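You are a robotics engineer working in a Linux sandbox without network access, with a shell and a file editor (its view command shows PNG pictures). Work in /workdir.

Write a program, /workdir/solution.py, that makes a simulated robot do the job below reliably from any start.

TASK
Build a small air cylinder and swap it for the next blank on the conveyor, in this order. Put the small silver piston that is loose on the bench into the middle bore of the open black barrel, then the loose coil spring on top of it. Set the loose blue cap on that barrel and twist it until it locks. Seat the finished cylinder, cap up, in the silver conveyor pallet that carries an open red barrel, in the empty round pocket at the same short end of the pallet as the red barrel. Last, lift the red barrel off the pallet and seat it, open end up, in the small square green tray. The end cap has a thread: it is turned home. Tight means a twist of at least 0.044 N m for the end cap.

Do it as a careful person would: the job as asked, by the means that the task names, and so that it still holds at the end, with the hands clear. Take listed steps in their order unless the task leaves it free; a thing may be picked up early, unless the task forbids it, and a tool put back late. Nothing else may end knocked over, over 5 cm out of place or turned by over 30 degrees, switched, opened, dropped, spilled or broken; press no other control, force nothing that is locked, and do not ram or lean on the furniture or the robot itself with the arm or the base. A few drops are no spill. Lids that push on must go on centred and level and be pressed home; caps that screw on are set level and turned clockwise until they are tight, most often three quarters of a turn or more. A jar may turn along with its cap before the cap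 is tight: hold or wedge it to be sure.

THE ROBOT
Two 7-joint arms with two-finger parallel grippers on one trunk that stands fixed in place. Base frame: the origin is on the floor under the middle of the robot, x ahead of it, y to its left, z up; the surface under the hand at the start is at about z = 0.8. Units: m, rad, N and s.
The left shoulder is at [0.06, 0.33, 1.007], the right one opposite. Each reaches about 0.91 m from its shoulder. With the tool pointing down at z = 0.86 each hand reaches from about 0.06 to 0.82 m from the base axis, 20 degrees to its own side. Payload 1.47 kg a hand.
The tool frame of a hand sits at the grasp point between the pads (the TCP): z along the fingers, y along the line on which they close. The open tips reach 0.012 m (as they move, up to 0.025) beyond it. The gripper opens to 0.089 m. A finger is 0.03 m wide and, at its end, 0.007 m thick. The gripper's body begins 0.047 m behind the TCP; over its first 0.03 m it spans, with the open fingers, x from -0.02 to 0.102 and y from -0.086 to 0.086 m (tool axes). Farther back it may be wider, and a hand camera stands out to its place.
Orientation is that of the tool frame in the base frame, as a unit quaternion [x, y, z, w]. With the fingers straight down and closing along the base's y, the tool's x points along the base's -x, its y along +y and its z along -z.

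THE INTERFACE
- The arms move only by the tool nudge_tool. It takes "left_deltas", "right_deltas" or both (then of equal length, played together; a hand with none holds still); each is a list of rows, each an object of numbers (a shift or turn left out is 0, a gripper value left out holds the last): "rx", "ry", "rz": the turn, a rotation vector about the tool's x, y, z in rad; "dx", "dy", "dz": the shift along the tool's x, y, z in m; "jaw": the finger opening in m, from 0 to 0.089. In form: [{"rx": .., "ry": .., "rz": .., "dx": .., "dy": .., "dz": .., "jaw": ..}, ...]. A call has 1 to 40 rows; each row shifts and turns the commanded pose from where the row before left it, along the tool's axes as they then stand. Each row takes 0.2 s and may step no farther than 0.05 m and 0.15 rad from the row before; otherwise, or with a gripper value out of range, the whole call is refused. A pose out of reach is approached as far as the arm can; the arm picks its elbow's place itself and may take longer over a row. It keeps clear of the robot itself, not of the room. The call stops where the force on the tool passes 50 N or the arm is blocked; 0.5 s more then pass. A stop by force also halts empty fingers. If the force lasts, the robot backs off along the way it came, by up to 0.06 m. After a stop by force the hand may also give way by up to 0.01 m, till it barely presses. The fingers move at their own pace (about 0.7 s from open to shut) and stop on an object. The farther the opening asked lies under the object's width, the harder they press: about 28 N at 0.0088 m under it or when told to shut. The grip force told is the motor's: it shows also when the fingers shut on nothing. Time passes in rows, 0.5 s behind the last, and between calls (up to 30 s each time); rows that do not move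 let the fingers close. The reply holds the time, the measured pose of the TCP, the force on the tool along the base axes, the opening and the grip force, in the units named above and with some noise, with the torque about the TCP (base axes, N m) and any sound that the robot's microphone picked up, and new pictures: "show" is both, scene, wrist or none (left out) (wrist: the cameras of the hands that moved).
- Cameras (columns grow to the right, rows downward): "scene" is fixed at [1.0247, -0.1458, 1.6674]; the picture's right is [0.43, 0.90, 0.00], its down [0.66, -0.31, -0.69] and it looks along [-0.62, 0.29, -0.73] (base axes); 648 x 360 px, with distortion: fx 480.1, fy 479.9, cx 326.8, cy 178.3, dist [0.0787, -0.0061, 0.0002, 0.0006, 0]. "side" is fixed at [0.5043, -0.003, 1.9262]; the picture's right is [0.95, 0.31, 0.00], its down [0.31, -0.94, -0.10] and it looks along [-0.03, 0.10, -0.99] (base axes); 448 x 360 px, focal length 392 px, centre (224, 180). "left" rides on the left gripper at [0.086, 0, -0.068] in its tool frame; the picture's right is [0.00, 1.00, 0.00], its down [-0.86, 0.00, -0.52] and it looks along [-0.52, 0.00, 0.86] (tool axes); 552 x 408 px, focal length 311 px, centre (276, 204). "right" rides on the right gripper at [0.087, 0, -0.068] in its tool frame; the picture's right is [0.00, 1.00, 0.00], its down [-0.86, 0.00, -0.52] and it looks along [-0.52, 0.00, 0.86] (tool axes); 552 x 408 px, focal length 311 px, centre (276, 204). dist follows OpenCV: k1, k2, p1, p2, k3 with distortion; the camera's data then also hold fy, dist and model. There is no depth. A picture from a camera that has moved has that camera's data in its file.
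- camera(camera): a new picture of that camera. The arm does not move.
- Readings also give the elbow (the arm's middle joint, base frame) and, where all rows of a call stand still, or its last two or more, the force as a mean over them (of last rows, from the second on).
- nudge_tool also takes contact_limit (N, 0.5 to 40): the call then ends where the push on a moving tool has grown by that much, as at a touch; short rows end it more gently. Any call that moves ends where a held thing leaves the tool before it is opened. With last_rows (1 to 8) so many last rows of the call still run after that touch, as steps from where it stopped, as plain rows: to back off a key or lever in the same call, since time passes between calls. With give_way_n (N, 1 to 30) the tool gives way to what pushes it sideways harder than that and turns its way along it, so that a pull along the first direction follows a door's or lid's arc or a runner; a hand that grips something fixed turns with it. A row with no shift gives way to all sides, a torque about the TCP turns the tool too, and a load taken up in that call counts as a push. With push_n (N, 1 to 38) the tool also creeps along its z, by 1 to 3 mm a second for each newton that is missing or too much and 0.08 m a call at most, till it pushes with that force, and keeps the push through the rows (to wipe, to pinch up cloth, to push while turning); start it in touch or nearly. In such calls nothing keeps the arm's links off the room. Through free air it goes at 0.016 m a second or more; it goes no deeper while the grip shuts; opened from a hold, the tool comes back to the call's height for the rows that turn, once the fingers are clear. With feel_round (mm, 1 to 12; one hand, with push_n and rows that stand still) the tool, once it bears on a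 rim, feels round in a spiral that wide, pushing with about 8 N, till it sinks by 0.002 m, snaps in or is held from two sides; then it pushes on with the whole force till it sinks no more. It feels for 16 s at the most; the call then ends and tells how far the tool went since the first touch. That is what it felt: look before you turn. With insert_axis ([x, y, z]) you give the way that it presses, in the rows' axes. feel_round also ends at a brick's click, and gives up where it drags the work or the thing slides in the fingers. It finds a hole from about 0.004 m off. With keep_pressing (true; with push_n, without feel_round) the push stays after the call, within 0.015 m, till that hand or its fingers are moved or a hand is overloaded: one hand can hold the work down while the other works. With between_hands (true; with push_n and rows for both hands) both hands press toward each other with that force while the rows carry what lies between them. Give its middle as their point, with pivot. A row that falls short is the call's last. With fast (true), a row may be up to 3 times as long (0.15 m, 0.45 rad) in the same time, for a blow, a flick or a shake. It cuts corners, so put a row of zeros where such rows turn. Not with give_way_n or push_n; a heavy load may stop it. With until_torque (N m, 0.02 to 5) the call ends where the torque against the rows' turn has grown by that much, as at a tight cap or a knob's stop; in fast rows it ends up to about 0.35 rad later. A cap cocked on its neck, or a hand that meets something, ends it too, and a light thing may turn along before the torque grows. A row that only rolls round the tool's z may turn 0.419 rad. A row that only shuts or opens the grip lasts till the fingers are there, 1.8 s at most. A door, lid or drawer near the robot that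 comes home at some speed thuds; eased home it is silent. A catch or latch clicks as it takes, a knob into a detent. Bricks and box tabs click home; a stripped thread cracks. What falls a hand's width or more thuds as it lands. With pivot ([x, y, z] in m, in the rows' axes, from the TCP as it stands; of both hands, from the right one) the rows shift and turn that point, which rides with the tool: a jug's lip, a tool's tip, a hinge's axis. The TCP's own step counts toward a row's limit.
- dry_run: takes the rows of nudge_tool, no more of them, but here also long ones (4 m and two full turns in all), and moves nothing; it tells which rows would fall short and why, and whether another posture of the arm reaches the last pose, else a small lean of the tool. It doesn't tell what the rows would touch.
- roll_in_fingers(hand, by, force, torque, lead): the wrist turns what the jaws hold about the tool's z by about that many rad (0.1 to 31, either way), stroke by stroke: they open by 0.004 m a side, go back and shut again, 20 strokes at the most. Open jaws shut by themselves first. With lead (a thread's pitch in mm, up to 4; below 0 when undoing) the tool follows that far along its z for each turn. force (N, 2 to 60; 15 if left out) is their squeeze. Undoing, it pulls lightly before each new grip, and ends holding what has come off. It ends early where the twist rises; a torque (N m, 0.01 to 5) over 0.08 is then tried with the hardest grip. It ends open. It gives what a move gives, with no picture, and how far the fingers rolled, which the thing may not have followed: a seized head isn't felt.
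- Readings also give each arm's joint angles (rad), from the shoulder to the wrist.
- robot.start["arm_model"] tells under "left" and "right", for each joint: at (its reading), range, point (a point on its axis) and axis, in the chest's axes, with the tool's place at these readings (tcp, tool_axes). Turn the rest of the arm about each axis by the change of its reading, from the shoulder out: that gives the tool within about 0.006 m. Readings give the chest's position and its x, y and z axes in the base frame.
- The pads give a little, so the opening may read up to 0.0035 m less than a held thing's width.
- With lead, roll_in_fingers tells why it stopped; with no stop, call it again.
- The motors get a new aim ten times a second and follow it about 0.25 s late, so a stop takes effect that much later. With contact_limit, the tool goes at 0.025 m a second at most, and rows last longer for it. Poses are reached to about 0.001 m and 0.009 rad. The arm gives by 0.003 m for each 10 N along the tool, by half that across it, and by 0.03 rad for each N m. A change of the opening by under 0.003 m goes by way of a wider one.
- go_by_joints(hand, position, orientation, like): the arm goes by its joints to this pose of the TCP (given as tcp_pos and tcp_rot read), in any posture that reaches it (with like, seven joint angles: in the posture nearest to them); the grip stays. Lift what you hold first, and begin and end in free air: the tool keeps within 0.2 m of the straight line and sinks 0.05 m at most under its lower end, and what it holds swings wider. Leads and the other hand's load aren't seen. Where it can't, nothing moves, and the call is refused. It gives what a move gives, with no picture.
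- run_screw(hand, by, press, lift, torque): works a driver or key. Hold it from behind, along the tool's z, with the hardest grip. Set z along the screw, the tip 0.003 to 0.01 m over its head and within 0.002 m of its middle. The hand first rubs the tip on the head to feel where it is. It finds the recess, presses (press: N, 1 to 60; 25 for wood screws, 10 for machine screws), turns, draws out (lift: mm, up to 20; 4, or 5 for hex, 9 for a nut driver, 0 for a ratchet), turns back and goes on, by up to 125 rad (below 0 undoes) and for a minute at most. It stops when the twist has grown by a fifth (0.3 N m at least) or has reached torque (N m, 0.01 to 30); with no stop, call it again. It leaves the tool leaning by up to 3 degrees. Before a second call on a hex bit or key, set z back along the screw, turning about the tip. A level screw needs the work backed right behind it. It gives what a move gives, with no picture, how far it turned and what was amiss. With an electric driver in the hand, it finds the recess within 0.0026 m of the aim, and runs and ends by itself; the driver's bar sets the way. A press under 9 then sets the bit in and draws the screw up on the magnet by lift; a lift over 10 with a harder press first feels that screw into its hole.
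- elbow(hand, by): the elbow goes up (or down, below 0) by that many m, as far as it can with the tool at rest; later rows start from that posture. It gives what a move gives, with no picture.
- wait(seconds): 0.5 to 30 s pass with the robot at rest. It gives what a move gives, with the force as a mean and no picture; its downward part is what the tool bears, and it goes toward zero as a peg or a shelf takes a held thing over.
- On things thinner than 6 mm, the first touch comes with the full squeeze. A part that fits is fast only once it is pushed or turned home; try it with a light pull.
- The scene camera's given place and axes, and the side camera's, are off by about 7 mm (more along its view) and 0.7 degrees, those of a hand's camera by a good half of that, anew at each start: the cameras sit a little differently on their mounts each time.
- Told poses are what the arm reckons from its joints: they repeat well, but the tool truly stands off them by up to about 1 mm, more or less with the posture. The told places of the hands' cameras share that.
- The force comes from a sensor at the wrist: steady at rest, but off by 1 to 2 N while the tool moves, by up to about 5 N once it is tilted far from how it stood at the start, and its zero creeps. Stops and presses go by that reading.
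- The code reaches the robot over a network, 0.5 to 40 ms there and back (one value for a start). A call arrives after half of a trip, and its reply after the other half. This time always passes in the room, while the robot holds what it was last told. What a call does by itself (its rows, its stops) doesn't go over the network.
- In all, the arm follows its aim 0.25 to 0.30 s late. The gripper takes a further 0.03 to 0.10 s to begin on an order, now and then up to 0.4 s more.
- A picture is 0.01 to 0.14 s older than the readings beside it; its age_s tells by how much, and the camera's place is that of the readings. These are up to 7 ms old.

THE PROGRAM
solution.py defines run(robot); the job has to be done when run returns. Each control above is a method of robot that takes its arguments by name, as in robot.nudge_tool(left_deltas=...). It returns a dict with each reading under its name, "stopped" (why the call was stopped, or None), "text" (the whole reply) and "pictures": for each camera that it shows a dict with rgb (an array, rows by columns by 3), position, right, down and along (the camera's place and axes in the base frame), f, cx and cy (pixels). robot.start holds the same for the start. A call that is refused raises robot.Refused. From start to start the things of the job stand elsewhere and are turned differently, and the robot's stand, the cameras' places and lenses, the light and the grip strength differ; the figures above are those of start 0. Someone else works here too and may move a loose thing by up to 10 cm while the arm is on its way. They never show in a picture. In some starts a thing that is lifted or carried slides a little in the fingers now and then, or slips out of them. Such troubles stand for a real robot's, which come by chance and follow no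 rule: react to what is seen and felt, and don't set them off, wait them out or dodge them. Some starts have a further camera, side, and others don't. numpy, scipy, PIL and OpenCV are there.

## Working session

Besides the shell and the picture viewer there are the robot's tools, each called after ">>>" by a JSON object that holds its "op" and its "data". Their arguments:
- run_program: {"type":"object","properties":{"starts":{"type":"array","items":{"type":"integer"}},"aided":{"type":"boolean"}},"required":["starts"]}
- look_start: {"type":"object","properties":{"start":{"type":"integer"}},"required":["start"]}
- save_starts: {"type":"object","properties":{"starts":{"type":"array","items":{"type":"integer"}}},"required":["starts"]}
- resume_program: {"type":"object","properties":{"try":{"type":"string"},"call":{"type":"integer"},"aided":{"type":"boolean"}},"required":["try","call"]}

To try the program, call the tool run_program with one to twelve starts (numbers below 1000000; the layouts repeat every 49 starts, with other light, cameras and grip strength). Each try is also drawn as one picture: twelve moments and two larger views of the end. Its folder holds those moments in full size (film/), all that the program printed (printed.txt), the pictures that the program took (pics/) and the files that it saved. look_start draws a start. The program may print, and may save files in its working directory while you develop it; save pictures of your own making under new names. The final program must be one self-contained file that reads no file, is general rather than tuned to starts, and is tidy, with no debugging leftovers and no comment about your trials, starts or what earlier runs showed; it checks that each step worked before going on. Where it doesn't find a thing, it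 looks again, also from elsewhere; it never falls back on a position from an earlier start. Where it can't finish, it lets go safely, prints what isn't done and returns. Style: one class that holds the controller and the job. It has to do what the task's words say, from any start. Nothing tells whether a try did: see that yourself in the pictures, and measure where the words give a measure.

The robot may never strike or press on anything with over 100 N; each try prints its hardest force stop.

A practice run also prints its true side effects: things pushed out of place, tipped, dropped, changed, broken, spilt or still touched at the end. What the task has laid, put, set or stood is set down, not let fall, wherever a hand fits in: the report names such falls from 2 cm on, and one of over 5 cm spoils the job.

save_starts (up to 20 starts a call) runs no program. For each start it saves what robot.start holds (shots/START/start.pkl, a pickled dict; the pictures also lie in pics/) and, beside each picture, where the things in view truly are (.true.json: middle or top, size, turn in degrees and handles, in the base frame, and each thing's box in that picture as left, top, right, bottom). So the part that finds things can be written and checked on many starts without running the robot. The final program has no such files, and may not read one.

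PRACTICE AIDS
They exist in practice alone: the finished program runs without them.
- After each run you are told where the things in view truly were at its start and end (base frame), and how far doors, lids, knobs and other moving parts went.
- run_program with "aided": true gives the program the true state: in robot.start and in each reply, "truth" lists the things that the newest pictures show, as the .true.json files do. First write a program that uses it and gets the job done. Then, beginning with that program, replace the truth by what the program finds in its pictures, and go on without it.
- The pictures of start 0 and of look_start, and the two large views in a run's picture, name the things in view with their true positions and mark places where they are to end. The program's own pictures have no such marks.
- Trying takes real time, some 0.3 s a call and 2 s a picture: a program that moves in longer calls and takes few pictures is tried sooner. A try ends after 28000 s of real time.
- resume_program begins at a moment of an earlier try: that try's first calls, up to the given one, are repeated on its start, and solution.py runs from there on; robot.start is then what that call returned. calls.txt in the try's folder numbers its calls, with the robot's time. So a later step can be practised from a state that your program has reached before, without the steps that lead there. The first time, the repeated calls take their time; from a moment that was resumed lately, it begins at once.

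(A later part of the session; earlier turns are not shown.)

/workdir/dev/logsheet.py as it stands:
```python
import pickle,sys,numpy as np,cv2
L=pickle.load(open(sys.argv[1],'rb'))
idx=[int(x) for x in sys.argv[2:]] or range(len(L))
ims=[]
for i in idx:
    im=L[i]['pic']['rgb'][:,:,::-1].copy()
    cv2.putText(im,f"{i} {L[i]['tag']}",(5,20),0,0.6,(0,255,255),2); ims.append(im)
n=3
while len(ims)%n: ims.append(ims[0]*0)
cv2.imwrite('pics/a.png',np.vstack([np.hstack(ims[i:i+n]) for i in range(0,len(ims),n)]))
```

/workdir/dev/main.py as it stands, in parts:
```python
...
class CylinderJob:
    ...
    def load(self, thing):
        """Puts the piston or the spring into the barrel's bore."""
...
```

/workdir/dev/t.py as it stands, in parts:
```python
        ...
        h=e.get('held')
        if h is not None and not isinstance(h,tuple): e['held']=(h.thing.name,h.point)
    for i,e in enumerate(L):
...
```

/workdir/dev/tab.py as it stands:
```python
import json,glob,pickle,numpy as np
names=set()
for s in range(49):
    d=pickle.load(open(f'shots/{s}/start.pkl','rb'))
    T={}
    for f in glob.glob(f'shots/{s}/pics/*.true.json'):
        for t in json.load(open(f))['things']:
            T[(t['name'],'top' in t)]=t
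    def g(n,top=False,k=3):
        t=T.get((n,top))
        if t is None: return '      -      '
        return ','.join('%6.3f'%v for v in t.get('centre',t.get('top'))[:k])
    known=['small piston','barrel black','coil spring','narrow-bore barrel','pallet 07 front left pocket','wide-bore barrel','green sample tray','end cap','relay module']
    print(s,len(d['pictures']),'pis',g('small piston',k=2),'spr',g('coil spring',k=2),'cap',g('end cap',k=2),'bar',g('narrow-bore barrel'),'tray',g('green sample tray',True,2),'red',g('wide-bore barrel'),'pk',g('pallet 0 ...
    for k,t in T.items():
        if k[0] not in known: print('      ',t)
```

```bash
cd /workdir; sed -i "s/if h is not None and not isinstance(h,tuple): e\['held'\]=(h.thing.name,h.point)/if h and not isinstance(h[0],str): e['held']=(h[0].name,h[1])/" dev/t.py; python3 dev/t.py 2>&1 | cut -c1-200
```

```text
015_start1 37 ['cal', 'cal', 'cal', 'cal', 'cal', 'piston', 'piston', 'piston', 'target', 'hover', 'felt', 'hover', 'felt', 'hover', 'felt', 'hover', 'felt', 'hover', 'felt', 'check', 'check', 'spring
   8 piston target open [-28.66  -0.35] true [-27.82   0.16] face [-0.15  0.42] 0.78 whole [0.27 0.85] 0.45 px [288.27 275.32] [289.51 274.45]
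   9 piston hover open [-0.32 -0.03] true [0.58 0.71] face [0.14 0.29] 0.8 whole [0.27 0.57] 0.43 px [288.45 275.37] [289.26 275.08]
   10 piston felt open [ 0.09 -0.49] true [-0.03  0.01] face [-0.36  0.21] 0.83 whole [-0.29  0.7 ] 0.18 px [288.49 275.26] [289.89 275.12]
   11 piston hover open [ 0.45 -3.28] true [ 0.66 -2.07] face [0.07 0.21] 0.84 whole [0.34 0.5 ] 0.45 px [288.41 275.32] [289.24 274.74]
   12 piston felt open [-0.19 -0.33] true [-0.01 -0.02] face [-1.99  0.52] 0.88 whole [-1.86  1.09] 0.27 px [288.93 278.55] [290.53 278.28]
   13 piston hover open [-1.43  1.31] true [-0.76  2.06] face [-1.85  0.82] 0.88 whole [-1.28  0.69] 0.35 px [289.35 278.63] [289.01 277.46]
   14 piston felt open [ 0.49 -0.34] true [ 0.7  -0.65] face [-2.06  0.28] 0.87 whole [-1.85  0.36] 0.2 px [288.75 279.78] [288.98 279.36]
   15 piston hover open [ 0.97 -1.71] true [ 1.45 -1.51] face [-2.27  0.38] 0.86 whole [-1.78  0.6 ] 0.26 px [288.74 279.93] [289.38 278.93]
   16 piston felt open [ 1.08 -0.28] true [-0.01 -0.02] face [-2.56  0.95] 0.86 whole [-2.21  0.88] 0.22 px [289.19 279.89] [289.03 279.16]
   17 piston hover open [-0.72 -3.87] true [-1.39 -2.9 ] face [-2.13  0.53] 0.85 whole [-1.57  0.68] 0.28 px [288.96 279.83] [289.41 278.67]
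   18 piston felt open [ 2.52 -0.42] true [1.31 0.07] face [0.06 0.78] 0.49 whole [-3.06  1.15] 0.22 px [289.42 274.98] [290.3  281.34]
   24 spring target open [-34.26  -0.41] true [-34.58   0.32] face [-0.14 -0.14] 0.48 whole [1.47 0.8 ] 0.48 px [286.43 289.54] [289.09 286.35]
   25 spring hover open [0.41 0.13] true [0.73 0.8 ] face [-1.14  0.41] 0.6 whole [-0.64  0.48] 0.5 px [288.56 291.69] [288.8  290.73]
   26 spring felt open [-0.66  0.23] true [-0.72  0.75] face [2.61 0.54] 0.41 whole [-3.1  -0.62] 0.44 px [289.65 284.46] [286.23 295.63]
   27 spring hover open [-0.98  0.5 ] true [-0.69  0.78] face [-0.71  0.13] 0.59 whole [-0.57  0.56] 0.49 px [287.31 291.58] [288.48 291.31]
   28 spring felt open [-0.65 -1.  ] true [-0.68 -0.72] face [ 1.42 -0.13] 0.41 whole [-4.24 -0.04] 0.41 px [287.24 287.11] [287.26 298.01]
   29 spring hover open [ 2.76 -0.36] true [2.83 1.47] face [1.4  0.74] 0.59 whole [1.89 0.83] 0.48 px [288.83 287.3 ] [289.08 286.32]
   30 spring felt open [ 3.32 -0.04] true [3.54 0.85] face [-0.71  0.28] 0.52 whole [-0.28  0.28] 0.51 px [288.62 291.51] [288.65 290.69]
   31 spring hover open [ 0.65 -2.34] true [ 0.11 -1.57] face [-0.79  0.47] 0.5 whole [-0.72  0.54] 0.53 px [288.17 291.09] [288.37 290.95]
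   32 spring felt open [1.25 0.17] true [ 1.46 -0.03] face [0.63 0.78] 0.44 whole [-3.12  0.82] 0.4 px [289.64 287.71] [289.53 294.95]
   33 spring hover open [-1.66  2.12] true [-2.22  3.52] face [ 0.64 -0.34] 0.42 whole [-2.55 -0.04] 0.46 px [286.81 287.58] [287.5  293.75]
   34 spring felt open [-11.47   0.36] true [-10.63   0.69] face [-3.75  0.47] 0.42 whole [-0.78  0.63] 0.35 px [288.38 297.66] [288.94 291.98]
015_start25 38 ['cal', 'cal', 'cal', 'cal', 'cal', 'piston', 'piston', 'piston', 'target', 'hover', 'felt', 'hover', 'felt', 'hover', 'felt', 'hover', 'felt', 'hover', 'felt', 'check', 'check', 'sprin
   8 piston target open [-28.22   0.61] true [-28.52   0.07] face [-1.36  0.35] 0.92 whole [-1.33  0.13] 0.33 px [271.32 265.84] [270.7  265.77]
   9 piston hover open [0.28 0.26] true [-0.03  0.04] face [-0.73  0.66] 0.92 whole [-0.79  0.47] 0.37 px [271.28 265.73] [270.75 265.86]
   10 piston felt open [0.32 0.04] true [-0.98  0.3 ] face [-0.57  0.82] 0.91 whole [-0.63  0.64] 0.22 px [271.51 265.82] [270.97 265.95]
   11 piston hover open [0.55 1.86] true [0.4  1.07] face [-0.89  0.5 ] 0.93 whole [1.93 0.42] 0.34 px [271.42 265.78] [271.17 259.72]
   12 piston felt open [0.46 0.17] true [0.32 0.97] face [-0.85  0.6 ] 0.93 whole [-1.01  0.44] 0.23 px [271.42 265.88] [270.98 266.22]
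   13 piston hover open [1.04 2.82] true [0.75 1.81] face [-1.05  0.66] 0.93 whole [-1.01  0.44] 0.35 px [271.37 265.93] [270.75 265.86]
   14 piston felt open [-0.92 -0.8 ] true [-0.97  0.32] face [-0.99  0.52] 0.85 whole [-1.05  0.33] 0.21 px [270.96 266.41] [270.43 266.54]
   15 piston hover open [-0.82 -0.28] true [-0.34 -0.91] face [-1.23  0.73] 0.83 whole [-1.23  0.73] 0.32 px [271.06 266.48] [271.06 266.48]
   16 piston felt open [ 0.04 -0.38] true [0.29 0.96] face [-1.32  0.46] 0.85 whole [-1.26  0.33] 0.24 px [270.96 266.62] [270.61 266.49]
   17 piston hover open [-0.1   0.85] true [0.36 0.87] face [-0.99  0.52] 0.89 whole [-0.89  0.49] 0.34 px [271.04 266.41] [270.96 266.21]
   18 piston felt open [ 0.35 -0.93] true [-0.9   0.25] face [-1.76  0.75] 0.89 whole [-1.91  0.59] 0.25 px [271.05 266.46] [270.6  266.79]
   25 spring target open [-37.61  -0.54] true [-38.38  -0.61] face [0.04 0.73] 0.51 whole [-0.6   0.41] 0.47 px [271.25 286.71] [270.4  287.96]
   26 spring hover open [-1.43  1.98] true [-2.28  2.85] face [-0.28  0.73] 0.59 whole [-0.69  1.4 ] 0.5 px [271.13 287.63] [272.96 288.44]
   27 spring felt open [-5.65  3.88] true [-5.65  5.04] face [-1.93  0.85] 0.61 whole [-1.27  0.31] 0.37 px [271.97 289.76] [270.51 288.45]
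   28 spring hover open [-4.99  3.09] true [-5.42  3.05] face [-1.42  0.8 ] 0.64 whole [-0.82  0.38] 0.4 px [272.4  289.68] [271.26 288.52]
   29 spring felt open [-8.33  0.8 ] true [-8.82  2.16] face [-2.38  1.08] 0.66 whole [-2.19  1.01] 0.42 px [272.25 291.26] [272.07 290.9 ]
   30 spring hover open [-8.25  0.8 ] true [-8.86  1.88] face [-2.04  0.85] 0.65 whole [-2.04  0.85] 0.43 px [272.02 291.24] [272.02 291.24]
   31 spring felt open [-9.45 -0.85] true [-9.45 -0.24] face [-2.54  1.29] 0.68 whole [-2.25  1.2 ] 0.44 px [272.01 292.2 ] [271.77 291.64]
   32 spring hover open [-6.89  0.13] true [-6.4   0.01] face [-2.24  0.87] 0.66 whole [-1.89  0.65] 0.42 px [271.91 292.07] [271.3 291.4]
   33 spring felt open [-8.3   0.74] true [-8.36  0.65] face [-2.79  0.81] 0.66 whole [-2.5   0.72] 0.43 px [271.85 292.12] [271.59 291.57]
   34 spring hover open [-8.34 -2.52] true [-9.06 -2.02] face [-2.51  0.99] 0.67 whole [-0.52  1.24] 0.44 px [272.03 292.03] [272.72 288.1 ]
   35 spring felt open [-10.84  -1.12] true [-11.3    0.45] face [-2.88  0.84] 0.62 whole [-0.98  0.85] 0.41 px [271.62 292.35] [271.64 288.63]
016_start1 35 ['cal', 'cal', 'cal', 'cal', 'cal', 'piston', 'piston', 'piston', 'target', 'hover', 'hover', 'hover', 'hover', 'hover', 'hover', 'hover', 'hover', 'hover', 'check', 'check', 'spring', '
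   8 piston target open [-28.46  -0.31] true [-27.59   0.08] face [-0.01  0.28] 0.77 whole [0.41 0.43] 0.42 px [288.65 276.83] [289.11 275.95]
   9 piston hover open [ 0.05 -0.28] true [0. 0.] face [-0.08  0.35] 0.85 whole [0.27 0.43] 0.41 px [288.92 276.95] [289.16 276.22]
   10 piston hover open [ 1.25 -0.33] true [0.69 0.72] face [0.13 0.57] 0.84 whole [0.34 0.64] 0.42 px [288.77 276.85] [288.99 276.41]
   11 piston hover open [0.66 0.93] true [1.38 1.44] face [-0.01  0.28] 0.81 whole [0.2  0.36] 0.4 px [288.75 276.93] [288.98 276.49]
   12 piston hover open [-0.16 -0.59] true [ 0.72 -0.7 ] face [-0.43  0.42] 0.79 whole [-0.01  0.57] 0.4 px [288.79 276.93] [289.23 276.05]
   13 piston hover open [-0.22 -1.37] true [-0.7  -0.72] face [-0.22  0.49] 0.8 whole [0.06 0.64] 0.41 px [288.66 276.9 ] [289.09 276.32]
   14 piston hover open [0.45 0.56] true [-0.06  2.83] face [0.27 0.43] 0.84 whole [0.48 0.65] 0.4 px [288.37 277.07] [289.   276.64]
   15 piston hover open [-1.28 -1.46] true [-2.11 -0.74] face [0.28 0.29] 0.84 whole [0.42 0.43] 0.39 px [288.71 277.11] [289.12 276.82]
   16 piston hover open [ 1.41 -1.85] true [ 0.72 -0.7 ] face [0.13 0.57] 0.9 whole [0.06 0.64] 0.39 px [288.8  276.92] [288.99 277.07]
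   17 piston hover open [ 0.76 -0.79] true [0. 0.] face [-0.01  0.42] 0.89 whole [0.06 0.5 ] 0.39 px [288.65 277.06] [288.85 276.92]
   23 spring target open [-34.9   -0.46] true [-202.25 -224.42] face [-2.3   1.36] 0.24 whole [-2.65  1.42] 0.26 px [290.52 291.61] [290.67 292.29]
   24 spring hover open [ 0.28 -0.47] true [-202.4  -224.29] face [ 4.1  -0.04] 0.36 whole [-2.57  0.93] 0.28 px [288.09 278.79] [290.36 291.92]
   25 spring hover open [0.61 0.18] true [-202.4  -224.29] face [ 3.48 -0.69] 0.39 whole [ 3.62 -0.55] 0.3 px [286.24 280.  ] [286.64 279.72]
   26 spring hover open [0.1  1.09] true [-202.4  -224.29] face [-1.44  0.95] 0.35 whole [-1.08  0.89] 0.27 px [290.46 290.07] [290.31 289.39]
   27 spring hover open [-1.44  0.34] true [-202.4  -224.29] face [-0.95  1.04] 0.34 whole [-0.66  0.9 ] 0.28 px [290.47 289.35] [290.12 288.8 ]
   28 spring hover open [-0.5 -0.7] true [-202.4  -224.29] face [-1.58  0.95] 0.35 whole [-1.3   0.96] 0.29 px [290.03 290.8 ] [290.06 290.25]
   29 spring hover open [-0.26  1.15] true [-202.4  -224.29] face [-1.66  1.16] 0.35 whole [-1.23  1.17] 0.28 px [290.4 290.9] [290.45 290.08]
   30 spring hover open [-2.35 -0.04] true [-202.4  -224.29] face [-0.16  0.84] 0.33 whole [0.05 0.92] 0.27 px [289.72 287.72] [289.94 287.31]
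   31 spring hover open [-0.16 -0.19] true [-202.4  -224.29] face [4.17 0.03] 0.35 whole [-2.01  1.08] 0.29 px [287.65 279.02] [290.18 291.19]
   32 spring hover open [-0.16  0.09] true [-202.4  -224.29] face [-2.01  1.08] 0.32 whole [1.69 0.32] 0.27 px [290.3  291.05] [288.44 283.83]
016_start25 35 ['cal', 'cal', 'cal', 'cal', 'cal', 'piston', 'piston', 'piston', 'target', 'hover', 'hover', 'hover', 'hover', 'hover', 'hover', 'hover', 'hover', 'hover', 'check', 'check', 'spring', 
   8 piston target open [-28.27   0.77] true [-27.74   1.17] face [-0.41  0.35] 0.8 whole [-0.44  0.25] 0.35 px [271.48 262.31] [271.22 262.38]
   9 piston hover open [-0.06  0.18] true [0.12 0.09] face [-0.92  0.41] 0.74 whole [-0.98  0.22] 0.4 px [271.72 262.46] [271.19 262.59]
   10 piston hover open [-0.22  0.03] true [-0.2  -0.86] face [-0.76  0.25] 0.87 whole [-0.92  0.1 ] 0.39 px [271.62 262.27] [271.18 262.61]
   11 piston hover open [-0.91  1.42] true [-0.51  1.35] face [-0.69  0.44] 0.9 whole [-0.73  0.35] 0.39 px [271.36 262.37] [271.1  262.44]
   12 piston hover open [-2.03  1.24] true [-1.62  1.56] face [-0.41  0.35] 0.76 whole [-0.57  0.19] 0.41 px [271.55 262.35] [271.11 262.68]
   13 piston hover open [ 0.22 -1.26] true [ 0.6  -1.29] face [-0.79  0.15] 0.83 whole [-0.98  0.22] 0.38 px [270.93 262.42] [271.11 262.82]
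   14 piston hover open [-1.18  1.49] true [-0.36  2.12] face [-0.85  0.6 ] 0.84 whole [-0.76  0.57] 0.39 px [271.33 262.81] [271.24 262.61]
   15 piston hover open [-2.35  1.19] true [-1.43  1.63] face [-1.23  0.1 ] 0.85 whole [-1.07  0.26] 0.35 px [271.01 263.28] [271.45 262.94]
   16 piston hover open [-0.87  0.9 ] true [-0.32  2.4 ] face [-0.92  0.1 ] 0.81 whole [-0.89  0.19] 0.35 px [271.15 263.13] [271.42 263.06]
   17 piston hover open [-1.23 -0.22] true [-0.81  1.32] face [-0.86  0.28] 0.83 whole [-0.95  0.31] 0.38 px [271.1  263.28] [271.19 263.48]
   23 spring target open [-34.23   0.46] true [-34.84   0.85] face [-0.63 -0.  ] 0.52 whole [-0.76  0.57] 0.53 px [270.47 271.32] [272.   271.58]
   24 spring hover open [-0.43  0.55] true [-0.74  1.25] face [-0.25  0.19] 0.57 whole [-0.51  1.01] 0.46 px [270.89 271.22] [273.11 271.73]
   25 spring hover open [-0.15 -0.31] true [-0.16 -0.01] face [-0.06  0.44] 0.57 whole [-0.51  1.33] 0.47 px [270.9  271.06] [273.3  271.95]
   26 spring hover open [-0.32  2.01] true [-1.27  2.53] face [-0.38  0.44] 0.56 whole [-0.73  0.35] 0.49 px [271.1  271.74] [270.84 272.44]
   27 spring hover open [-1.49  1.32] true [-2.56  1.93] face [-0.57  0.19] 0.56 whole [-0.73  0.03] 0.5 px [270.84 271.95] [270.41 272.27]
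   28 spring hover open [-0.13 -0.29] true [-0.03  0.04] face [-0.95 -0.32] 0.56 whole [-1.01  0.12] 0.44 px [269.68 273.4 ] [270.88 273.53]
   29 spring hover open [-0.39  1.8 ] true [-1.3   2.56] face [-1.33 -0.51] 0.57 whole [-1.49 -0.04] 0.45 px [269.71 273.27] [270.99 273.59]
   30 spring hover open [-1.78 -0.2 ] true [-1.95  0.7 ] face [-1.49  0.6 ] 0.56 whole [-2.21 -0.01] 0.44 px [272.47 273.58] [270.85 275.02]
   31 spring hover open [0.53 0.46] true [0.4  0.83] face [-1.9   0.63] 0.59 whole [-3.01  0.47] 0.44 px [271.9  274.98] [271.48 277.17]
   32 spring hover open [0.25 0.53] true [-0.98  0.35] face [-1.84  0.82] 0.57 whole [-2.06  0.78] 0.44 px [272.14 274.95] [272.05 275.39]
017_start2 65 
   8 piston black barrel open [-38.32   0.03] true [-38.34  -0.3 ] face [-0.81  0.04] 0.9 whole [-0.75  0.12] 0.34 px [272.02 255.5 ] [272.24 255.39]
   9 piston hover open [-0.06  0.3 ] true [-0.03  0.06] face [-0.64 -0.07] 0.9 whole [-0.64 -0.07] 0.36 px [272.24 255.48] [272.24 255.48]
   10 piston hover open [0.97 0.2 ] true [0.86 0.75] face [-1.08 -0.02] 0.9 whole [-0.86 -0.04] 0.36 px [272.   255.56] [271.94 255.11]
   11 piston hover open [ 1.41 -0.03] true [1.89 0.15] face [-0.97  0.15] 0.87 whole [1.63 0.14] 0.36 px [272.03 255.42] [271.95 250.03]
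   12 piston hover open [-0.28 -0.25] true [-0.17 -0.05] face [-0.64 -0.06] 0.85 whole [-0.64 -0.06] 0.38 px [272.1  255.55] [272.1  255.55]
   13 piston hover open [0.04 0.58] true [-0.04  0.22] face [-0.88 -0.26] 0.83 whole [-0.88 -0.26] 0.37 px [272.26 255.54] [272.26 255.54]
   20 spring black barrel open [-46.88  -0.24] true [-46.32   0.09] face [0.19 0.11] 0.52 whole [0.75 0.23] 0.51 px [272.75 263.28] [273.04 262.22]
   21 spring hover open [-0.42 -0.3 ] true [0. 0.] face [0.19 0.11] 0.58 whole [-0.94  0.01] 0.5 px [272.38 263.67] [272.15 265.84]
   22 spring hover open [-0.22  0.4 ] true [0.09 0.15] face [0.33 0.14] 0.58 whole [0.83 0.18] 0.5 px [272.95 263.56] [273.03 262.59]
   23 spring hover open [-0.45  0.2 ] true [0. 0.] face [0.33 0.14] 0.59 whole [-0.89  0.1 ] 0.5 px [272.52 263.59] [272.43 265.92]
   28 cap black barrel open [-48.48  -0.17] true [-48.57   0.52] face [0.01 0.04] 0.9 whole [0.01 0.04] 0.9 px [272.52 261.95] [272.52 261.95]
   29 cap hover open [-0.06 -0.04] true [-0.01 -0.03] face [ 0.5  -0.01] 0.79 whole [ 0.5  -0.01] 0.79 px [272.69 261.65] [272.69 261.65]
   30 cap hover open [-1.36 -0.38] true [-1.39 -0.33] face [ 0.23 -0.11] 0.81 whole [ 0.23 -0.11] 0.81 px [272.55 261.64] [272.55 261.64]
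   31 cap hover open [-0.34 -0.1 ] true [-0.01 -0.03] face [0.45 0.05] 0.83 whole [0.45 0.05] 0.83 px [272.56 261.67] [272.56 261.67]
   32 cap hover open [-1.51 -0.16] true [-1.19  0.5 ] face [0.54 0.33] 0.75 whole [0.54 0.33] 0.75 px [272.84 261.72] [272.84 261.72]
   33 cap hover open [-0.99 -0.41] true [-0.82 -0.67] face [0.66 0.23] 0.78 whole [0.66 0.23] 0.78 px [272.71 261.62] [272.71 261.62]
   34 cap hover open [0.16 0.17] true [0.1  0.02] face [0.65 0.13] 0.82 whole [0.65 0.13] 0.82 px [272.54 261.56] [272.54 261.56]
   35 cap hover open [-0.6  -0.33] true [-0.79 -0.43] face [0.41 0.19] 0.82 whole [0.41 0.19] 0.82 px [272.54 261.57] [272.54 261.57]
   36 cap hover open [-1.04 -0.56] true [-1.02 -0.26] face [0.78 0.26] 0.78 whole [0.78 0.26] 0.78 px [272.38 261.51] [272.38 261.51]
   37 cap hover open [-0.64  0.14] true [-0.92 -0.07] face [0.37 0.12] 0.78 whole [0.37 0.12] 0.78 px [272.59 261.58] [272.59 261.58]
017_start16 91 
   8 piston black barrel open [-38.63   0.87] true [-37.49   0.52] face [-0.33  0.24] 0.73 whole [0.17 0.15] 0.37 px [275.27 273.26] [275.   272.19]
   9 piston hover open [0.59 0.36] true [ 0.97 -0.35] face [-0.16  0.39] 0.65 whole [0.02 0.32] 0.37 px [275.08 273.29] [274.87 272.9 ]
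   10 piston hover open [-0.1  -1.13] true [ 0.42 -1.62] face [-0.33  0.78] 0.48 whole [-0.22  0.52] 0.4 px [275.15 273.26] [274.4  273.02]
   11 piston hover open [0.11 0.77] true [0.42 0.95] face [-0.59  0.13] 0.63 whole [-0.37  0.15] 0.37 px [274.8  273.35] [274.86 272.88]
   12 piston hover open [ 0.06 -0.81] true [0.45 0.37] face [-0.74  0.84] 0.75 whole [-0.54  0.54] 0.4 px [275.09 273.26] [274.24 272.81]
   13 piston hover open [-0.23 -1.2 ] true [ 0.9  -0.33] face [-0.39  0.37] 0.56 whole [-0.15  0.17] 0.38 px [275.22 273.33] [274.63 272.82]
   14 piston hover open [-0.07  0.6 ] true [1.3  1.09] face [-0.19 -0.46] 0.54 whole [ 0.19 -0.07] 0.35 px [274.33 273.33] [275.45 272.53]
   15 piston hover open [0.2  0.72] true [0.42 0.96] face [-0.82  0.11] 0.55 whole [-0.45 -0.04] 0.36 px [275.18 273.33] [274.75 272.55]
   22 spring black barrel open [-48.46  -0.76] true [-48.2   -0.93] face [-1.73  0.27] 0.58 whole [0.26 0.65] 0.46 px [274.59 286.63] [275.64 282.74]
   23 spring hover open [-0.79 -0.29] true [-1.04  0.4 ] face [-1.95  0.25] 0.59 whole [-1.89  0.66] 0.5 px [274.77 287.65] [275.89 287.54]
   24 spring hover open [ 1.35 -0.08] true [1.19 0.57] face [-2.07  0.74] 0.58 whole [-1.91  0.89] 0.51 px [275.45 288.03] [275.86 287.71]
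   25 spring hover open [ 2.9  -1.71] true [ 2.21 -1.12] face [-2.26  0.81] 0.63 whole [-2.13  0.86] 0.52 px [275.28 287.58] [275.43 287.33]
   26 spring hover open [ 2.24 -0.87] true [ 1.88 -0.79] face [-1.93  0.57] 0.62 whole [-1.85  0.75] 0.53 px [275.42 287.86] [275.93 287.71]
   27 spring hover open [ 0.83 -0.03] true [ 0.59 -0.24] face [-1.56 -0.14] 0.56 whole [-1.77  0.7 ] 0.5 px [273.64 287.59] [275.91 287.98]
   28 spring hover open [-0.09  0.29] true [ 0.02 -0.03] face [-1.8   0.09] 0.58 whole [-2.13  0.87] 0.5 px [273.73 286.72] [275.85 287.37]
   29 spring hover open [ 0.93 -0.12] true [ 0.95 -0.41] face [-1.97 -0.06] 0.59 whole [-2.24  0.59] 0.52 px [273.97 286.94] [275.74 287.48]
   34 cap black barrel open [-49.12   0.83] true [-48.4    1.03] face [0.61 0.68] 0.74 whole [0.61 0.68] 0.74 px [275.26 279.27] [275.26 279.27]
   35 cap hover open [-0.3   0.25] true [0.26 0.85] face [0.6  0.46] 0.72 whole [0.6  0.46] 0.72 px [275.34 278.12] [275.34 278.12]
   36 cap hover open [-1.91 -0.5 ] true [-1.05  0.3 ] face [0.87 0.77] 0.71 whole [0.87 0.77] 0.71 px [275.41 278.18] [275.41 278.18]
   37 cap hover open [-1.43 -1.4 ] true [-0.41 -1.21] face [0.83 0.8 ] 0.74 whole [0.83 0.8 ] 0.74 px [275.2  278.14] [275.2  278.14]
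   38 cap hover open [-1.97 -1.41] true [-1.53 -0.79] face [0.76 1.12] 0.71 whole [0.76 1.12] 0.71 px [275.28 278.14] [275.28 278.14]
   39 cap hover open [-1.16 -0.11] true [-0.1   0.01] face [0.58 0.48] 0.68 whole [0.58 0.48] 0.68 px [275.34 278.24] [275.34 278.24]
   40 cap hover open [-1.7  -0.71] true [-1.32 -0.16] face [0.54 0.21] 0.71 whole [0.54 0.21] 0.71 px [274.73 278.22] [274.73 278.22]
```

```bash
cd /workdir; python3 dev/logsheet.py runs/017_start2/log.pkl 0 4 16 26 47 57; cp pics/a.png pics/b.png; python3 - <<'E'
import pickle,cv2,numpy as np
ims=[]
for s in (0,4,16):
    d=pickle.load(open(f'shots/{s}/start.pkl','rb'))
    row=[cv2.resize(d['pictures'][c]['rgb'][:,:,::-1],None,fx=408/d['pictures'][c]['rgb'].shape[0],fy=408/d['pictures'][c]['rgb'].shape[0]) for c in ('left','right','scene')]
    ims.append(np.hstack(row))
w=max(i.shape[1] for i in ims)
cv2.imwrite('pics/a.png',np.vstack([np.pad(i,((0,0),(0,w-i.shape[1]),(0,0))) for i in ims]))
E
python3 dev/tab.py | cut -c1-190 | head -70
```

```text
0 4 pis  0.444,-0.192 spr  0.277,-0.046 cap  0.319,-0.200 bar  0.367,-0.074, 0.812 tray  0.518,-0.033 red  0.711, 0.208, 0.977 pk  0.711, 0.274 rel  0.489,-0.125 []
1 4 pis  0.299,-0.091 spr  0.398,-0.296 cap       -       bar  0.435,-0.058, 0.812 tray  0.573, 0.002 red  0.711, 0.158, 0.977 pk  0.711, 0.224 rel       -       []
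2 4 pis  0.439, 0.017 spr  0.336,-0.036 cap  0.389,-0.200 bar  0.416,-0.062, 0.812 tray  0.553,-0.208 red  0.711, 0.208, 0.977 pk  0.711, 0.274 rel       -       []
3 4 pis  0.535,-0.057 spr  0.373, 0.028 cap  0.480,-0.111 bar  0.425, 0.002, 0.812 tray  0.631,-0.143 red  0.761, 0.208, 0.977 pk  0.761, 0.274 rel       -       []
4 4 pis  0.259,-0.201 spr  0.319,-0.310 cap  0.347,-0.200 bar  0.498,-0.182, 0.812 tray  0.571,-0.031 red  0.711, 0.208, 0.977 pk  0.711, 0.274 rel  0.517,-0.125 []
5 4 pis  0.338,-0.231 spr  0.449,-0.092 cap  0.397,-0.250 bar  0.489,-0.155, 0.812 tray  0.545,-0.073 red  0.711, 0.158, 0.977 pk  0.711, 0.224 rel  0.567,-0.175 []
6 4 pis  0.459, 0.087 spr  0.447, 0.144 cap  0.518, 0.235 bar  0.358, 0.276, 0.812 tray  0.401, 0.479 red  0.391, 0.685, 0.977 pk  0.344, 0.732 rel       -       []
       {'name': 'left data plug front screw', 'centre': [0.515, 0.531, 0.864], 'handles': [[0.515, 0.531, 0.866]], 'moves': 'turns', 'axis': [0.0, 0.0, 1.0], 'pivot': [0.515, 0.531, 0.83], '
7 4 pis  0.422,-0.106 spr  0.317,-0.267 cap       -       bar  0.493,-0.200, 0.812 tray  0.591,-0.071 red  0.761, 0.158, 0.977 pk  0.761, 0.224 rel       -       []
8 4 pis  0.306,-0.026 spr  0.369,-0.075 cap       -       bar  0.454,-0.137, 0.812 tray  0.544,-0.070 red  0.711, 0.208, 0.977 pk  0.711, 0.274 rel       -       []
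9 4 pis  0.319,-0.275 spr  0.468,-0.252 cap  0.469,-0.200 bar  0.320, 0.017, 0.812 tray  0.566,-0.061 red  0.711, 0.208, 0.977 pk  0.711, 0.274 rel       -       []
10 4 pis  0.510,-0.211 spr  0.453,-0.222 cap  0.430,-0.075 bar  0.442, 0.062, 0.812 tray  0.527, 0.050 red  0.711, 0.258, 0.977 pk  0.711, 0.324 rel  0.600, 0.000 []
11 4 pis  0.423,-0.032 spr  0.427,-0.348 cap  0.465,-0.250 bar  0.343,-0.153, 0.812 tray  0.535,-0.093 red  0.711, 0.158, 0.977 pk  0.711, 0.224 rel       -       []
12 4 pis  0.449,-0.100 spr  0.435,-0.248 cap       -       bar  0.319,-0.016, 0.812 tray  0.583, 0.039 red  0.711, 0.208, 0.977 pk  0.711, 0.274 rel       -       []
13 4 pis  0.462,-0.031 spr  0.320, 0.003 cap  0.428,-0.200 bar  0.483,-0.130, 0.812 tray  0.567,-0.234 red  0.761, 0.208, 0.977 pk  0.761, 0.274 rel       -       []
14 4 pis  0.400,-0.290 spr  0.331,-0.286 cap  0.333,-0.200 bar  0.399,-0.141, 0.812 tray  0.544, 0.043 red  0.711, 0.208, 0.977 pk  0.711, 0.274 rel  0.503,-0.125 []
15 4 pis  0.489,-0.208 spr  0.456,-0.017 cap  0.430,-0.164 bar  0.362,-0.083, 0.812 tray  0.518, 0.047 red  0.711, 0.208, 0.977 pk  0.711, 0.274 rel       -       []
16 4 pis  0.312, 0.255 spr  0.396, 0.293 cap       -       bar  0.336, 0.320, 0.812 tray  0.392, 0.434 red  0.391, 0.685, 0.977 pk  0.344, 0.732 rel  0.493, 0.427 []
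       {'name': 'workpiece pallet', 'centre': [0.407, 0.748, 0.951], 'size': [0.122, 0.178, 0.042], 'yaw': -45.0, 'tilt': 0, 'foot_top_z': [0.93, 0.972], 'box': [442, 112, 552, 272]}
       {'name': 'left data plug front screw', 'centre': [0.515, 0.531, 0.864], 'handles': [[0.515, 0.531, 0.866]], 'moves': 'turns', 'axis': [0.0, 0.0, 1.0], 'pivot': [0.515, 0.531, 0.83], '
       {'name': 'left data plug', 'centre': [0.532, 0.548, 0.856], 'size': [0.016, 0.046, 0.053], 'yaw': -45.0, 'tilt': 0, 'foot_top_z': [0.83, 0.883], 'box': [314, 217, 340, 250]}
       {'name': 'left data plug back screw', 'centre': [0.549, 0.565, 0.864], 'handles': [[0.549, 0.565, 0.866]], 'moves': 'turns', 'axis': [0.0, 0.0, 1.0], 'pivot': [0.549, 0.565, 0.83], 'n
17 4 pis  0.258,-0.130 spr  0.486,-0.313 cap       -       bar  0.310, 0.006, 0.812 tray  0.506,-0.187 red  0.711, 0.208, 0.977 pk  0.711, 0.274 rel       -       []
18 4 pis  0.419,-0.297 spr  0.453,-0.288 cap       -       bar  0.503,-0.110, 0.812 tray  0.572,-0.006 red  0.761, 0.158, 0.977 pk  0.761, 0.224 rel       -       []
19 4 pis  0.322,-0.082 spr  0.342,-0.246 cap       -       bar  0.415,-0.123, 0.812 tray  0.581,-0.012 red  0.711, 0.158, 0.977 pk  0.711, 0.224 rel       -       []
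20 4 pis  0.460,-0.353 spr  0.415,-0.414 cap       -       bar  0.465,-0.181, 0.812 tray  0.556,-0.032 red  0.711, 0.158, 0.977 pk  0.711, 0.224 rel       -       []
21 4 pis  0.449, 0.196 spr  0.271, 0.206 cap  0.408, 0.125 bar  0.414, 0.272, 0.812 tray  0.463, 0.407 red  0.391, 0.685, 0.977 pk  0.344, 0.732 rel  0.475, 0.299 []
22 4 pis  0.283, 0.029 spr  0.373,-0.301 cap  0.461,-0.200 bar  0.394,-0.088, 0.812 tray  0.515,-0.088 red  0.711, 0.208, 0.977 pk  0.711, 0.274 rel       -       []
23 4 pis  0.388,-0.245 spr  0.343,-0.056 cap  0.430,-0.110 bar  0.272, 0.023, 0.812 tray  0.528,-0.121 red  0.711, 0.208, 0.977 pk  0.711, 0.274 rel       -       []
24 4 pis  0.402,-0.303 spr  0.420,-0.140 cap  0.324,-0.200 bar  0.376,-0.069, 0.812 tray  0.579,-0.148 red  0.711, 0.208, 0.977 pk  0.711, 0.274 rel  0.494,-0.125 []
25 4 pis  0.506, 0.024 spr  0.310, 0.127 cap  0.431, 0.148 bar  0.308, 0.293, 0.812 tray  0.424, 0.426 red  0.391, 0.685, 0.977 pk  0.344, 0.732 rel       -       []
26 4 pis  0.406, 0.011 spr  0.478,-0.309 cap  0.315,-0.150 bar  0.372,-0.047, 0.812 tray  0.570, 0.075 red  0.711, 0.258, 0.977 pk  0.711, 0.324 rel  0.485,-0.075 []
27 4 pis  0.369,-0.198 spr  0.440,-0.206 cap       -       bar  0.360,-0.065, 0.812 tray  0.553,-0.201 red  0.711, 0.208, 0.977 pk  0.711, 0.274 rel  0.483,-0.125 []
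28 4 pis  0.489,-0.084 spr  0.491,-0.274 cap  0.378,-0.250 bar  0.410,-0.084, 0.812 tray  0.574,-0.029 red  0.711, 0.158, 0.977 pk  0.711, 0.224 rel  0.548,-0.175 []
29 4 pis  0.461,-0.291 spr  0.263,-0.127 cap       -       bar  0.302,-0.032, 0.812 tray  0.514, 0.049 red  0.711, 0.208, 0.977 pk  0.711, 0.274 rel       -       []
30 4 pis  0.350,-0.373 spr  0.433,-0.188 cap       -       bar  0.423,-0.066, 0.812 tray  0.510,-0.053 red  0.711, 0.208, 0.977 pk  0.711, 0.274 rel       -       []
31 4 pis  0.341,-0.122 spr  0.488,-0.158 cap       -       bar  0.377, 0.036, 0.812 tray  0.629, 0.047 red  0.761, 0.258, 0.977 pk  0.761, 0.324 rel       -       []
32 4 pis  0.297,-0.047 spr  0.382,-0.086 cap       -       bar  0.450,-0.116, 0.812 tray  0.566, 0.022 red  0.711, 0.208, 0.977 pk  0.711, 0.274 rel       -       []
33 4 pis  0.384,-0.342 spr  0.414,-0.286 cap       -       bar  0.325, 0.009, 0.812 tray  0.569,-0.174 red  0.711, 0.208, 0.977 pk  0.711, 0.274 rel       -       []
34 4 pis  0.312,-0.125 spr  0.340, 0.011 cap       -       bar  0.282,-0.002, 0.812 tray  0.532, 0.010 red  0.711, 0.208, 0.977 pk  0.711, 0.274 rel       -       []
35 4 pis  0.311, 0.130 spr  0.561,-0.015 cap  0.428, 0.075 bar  0.317, 0.273, 0.812 tray  0.412, 0.425 red  0.391, 0.615, 0.977 pk  0.344, 0.662 rel  0.496, 0.248 []
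       {'name': 'workpiece pallet', 'centre': [0.407, 0.677, 0.951], 'size': [0.122, 0.178, 0.042], 'yaw': -45.0, 'tilt': 0, 'foot_top_z': [0.93, 0.972], 'box': [414, 82, 552, 237]}
       {'name': 'left data plug', 'centre': [0.532, 0.478, 0.856], 'size': [0.016, 0.046, 0.053], 'yaw': -45.0, 'tilt': 0, 'foot_top_z': [0.83, 0.883], 'box': [300, 194, 326, 224]}
36 4 pis  0.265,-0.319 spr  0.281,-0.409 cap       -       bar  0.371,-0.145, 0.812 tray  0.592,-0.183 red  0.711, 0.158, 0.977 pk  0.711, 0.224 rel       -       []
37 4 pis  0.318,-0.296 spr  0.416, 0.068 cap       -       bar  0.365, 0.062, 0.812 tray  0.584,-0.177 red  0.761, 0.258, 0.977 pk  0.761, 0.324 rel       -       []
38 4 pis  0.334,-0.308 spr  0.471,-0.346 cap  0.430,-0.212 bar  0.478,-0.125, 0.812 tray  0.549, 0.003 red  0.711, 0.158, 0.977 pk  0.711, 0.224 rel  0.600,-0.137 []
       {'name': 'left data plug front screw', 'centre': [0.69, -0.039, 0.864], 'handles': [[0.69, -0.039, 0.866]], 'moves': 'turns', 'axis': [0.0, 0.0, 1.0], 'pivot': [0.69, -0.039, 0.83], '
       {'name': 'workpiece pallet', 'centre': [0.767, 0.191, 0.951], 'size': [0.122, 0.178, 0.042], 'yaw': -90.0, 'tilt': 0, 'foot_top_z': [0.93, 0.972], 'box': [317, 295, 404, 392]}
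       {'name': 'left data plug', 'centre': [0.714, -0.039, 0.856], 'size': [0.016, 0.046, 0.053], 'yaw': -90.0, 'tilt': 0, 'foot_top_z': [0.83, 0.883], 'box': [201, 248, 217, 284]}
39 4 pis  0.502,-0.216 spr  0.371,-0.270 cap       -       bar  0.523,-0.045, 0.812 tray  0.592,-0.165 red  0.761, 0.208, 0.977 pk  0.761, 0.274 rel       -       []
40 4 pis  0.403,-0.068 spr  0.347,-0.241 cap       -       bar  0.497,-0.026, 0.812 tray  0.528, 0.056 red  0.711, 0.208, 0.977 pk  0.711, 0.274 rel       -       []
41 4 pis  0.441,-0.241 spr  0.507,-0.289 cap       -       bar  0.332,-0.010, 0.812 tray  0.515,-0.191 red  0.711, 0.258, 0.977 pk  0.711, 0.324 rel       -       []
42 4 pis  0.287,-0.196 spr  0.441, 0.038 cap  0.430,-0.089 bar  0.320, 0.008, 0.812 tray  0.517, 0.100 red  0.711, 0.258, 0.977 pk  0.711, 0.324 rel  0.600,-0.014 []
43 4 pis  0.453,-0.223 spr  0.345,-0.299 cap  0.430,-0.161 bar  0.381,-0.099, 0.812 tray  0.533, 0.046 red  0.711, 0.208, 0.977 pk  0.711, 0.274 rel       -       []
44 4 pis  0.464,-0.138 spr  0.402,-0.196 cap  0.397,-0.250 bar  0.368,-0.040, 0.812 tray  0.570,-0.012 red  0.761, 0.158, 0.977 pk  0.761, 0.224 rel  0.567,-0.175 []
45 4 pis  0.504, 0.135 spr  0.482,-0.008 cap  0.395, 0.042 bar  0.317, 0.248, 0.812 tray  0.559, 0.193 red  0.391, 0.615, 0.977 pk  0.344, 0.662 rel  0.462, 0.215 []
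       {'name': 'workpiece pallet', 'centre': [0.407, 0.677, 0.951], 'size': [0.122, 0.178, 0.042], 'yaw': -45.0, 'tilt': 0, 'foot_top_z': [0.93, 0.972], 'box': [392, 123, 552, 277]}
       {'name': 'left data plug front screw', 'centre': [0.515, 0.461, 0.864], 'handles': [[0.515, 0.461, 0.866]], 'moves': 'turns', 'axis': [0.0, 0.0, 1.0], 'pivot': [0.515, 0.461, 0.83], '
       {'name': 'left data plug', 'centre': [0.532, 0.478, 0.856], 'size': [0.016, 0.046, 0.053], 'yaw': -45.0, 'tilt': 0, 'foot_top_z': [0.83, 0.883], 'box': [280, 221, 306, 254]}
46 4 pis  0.314,-0.251 spr  0.431,-0.035 cap       -       bar  0.325,-0.027, 0.812 tray  0.513,-0.003 red  0.711, 0.208, 0.977 pk  0.711, 0.274 rel       -       []
47 4 pis  0.414,-0.318 spr  0.390,-0.206 cap       -       bar  0.364,-0.116, 0.812 tray  0.552, 0.037 red  0.711, 0.208, 0.977 pk  0.711, 0.274 rel  0.469,-0.125 []
48 4 pis  0.272,-0.002 spr  0.447, 0.066 cap  0.473,-0.150 bar  0.333, 0.023, 0.812 tray  0.545, 0.088 red  0.711, 0.258, 0.977 pk  0.711, 0.324 rel       -       []
```

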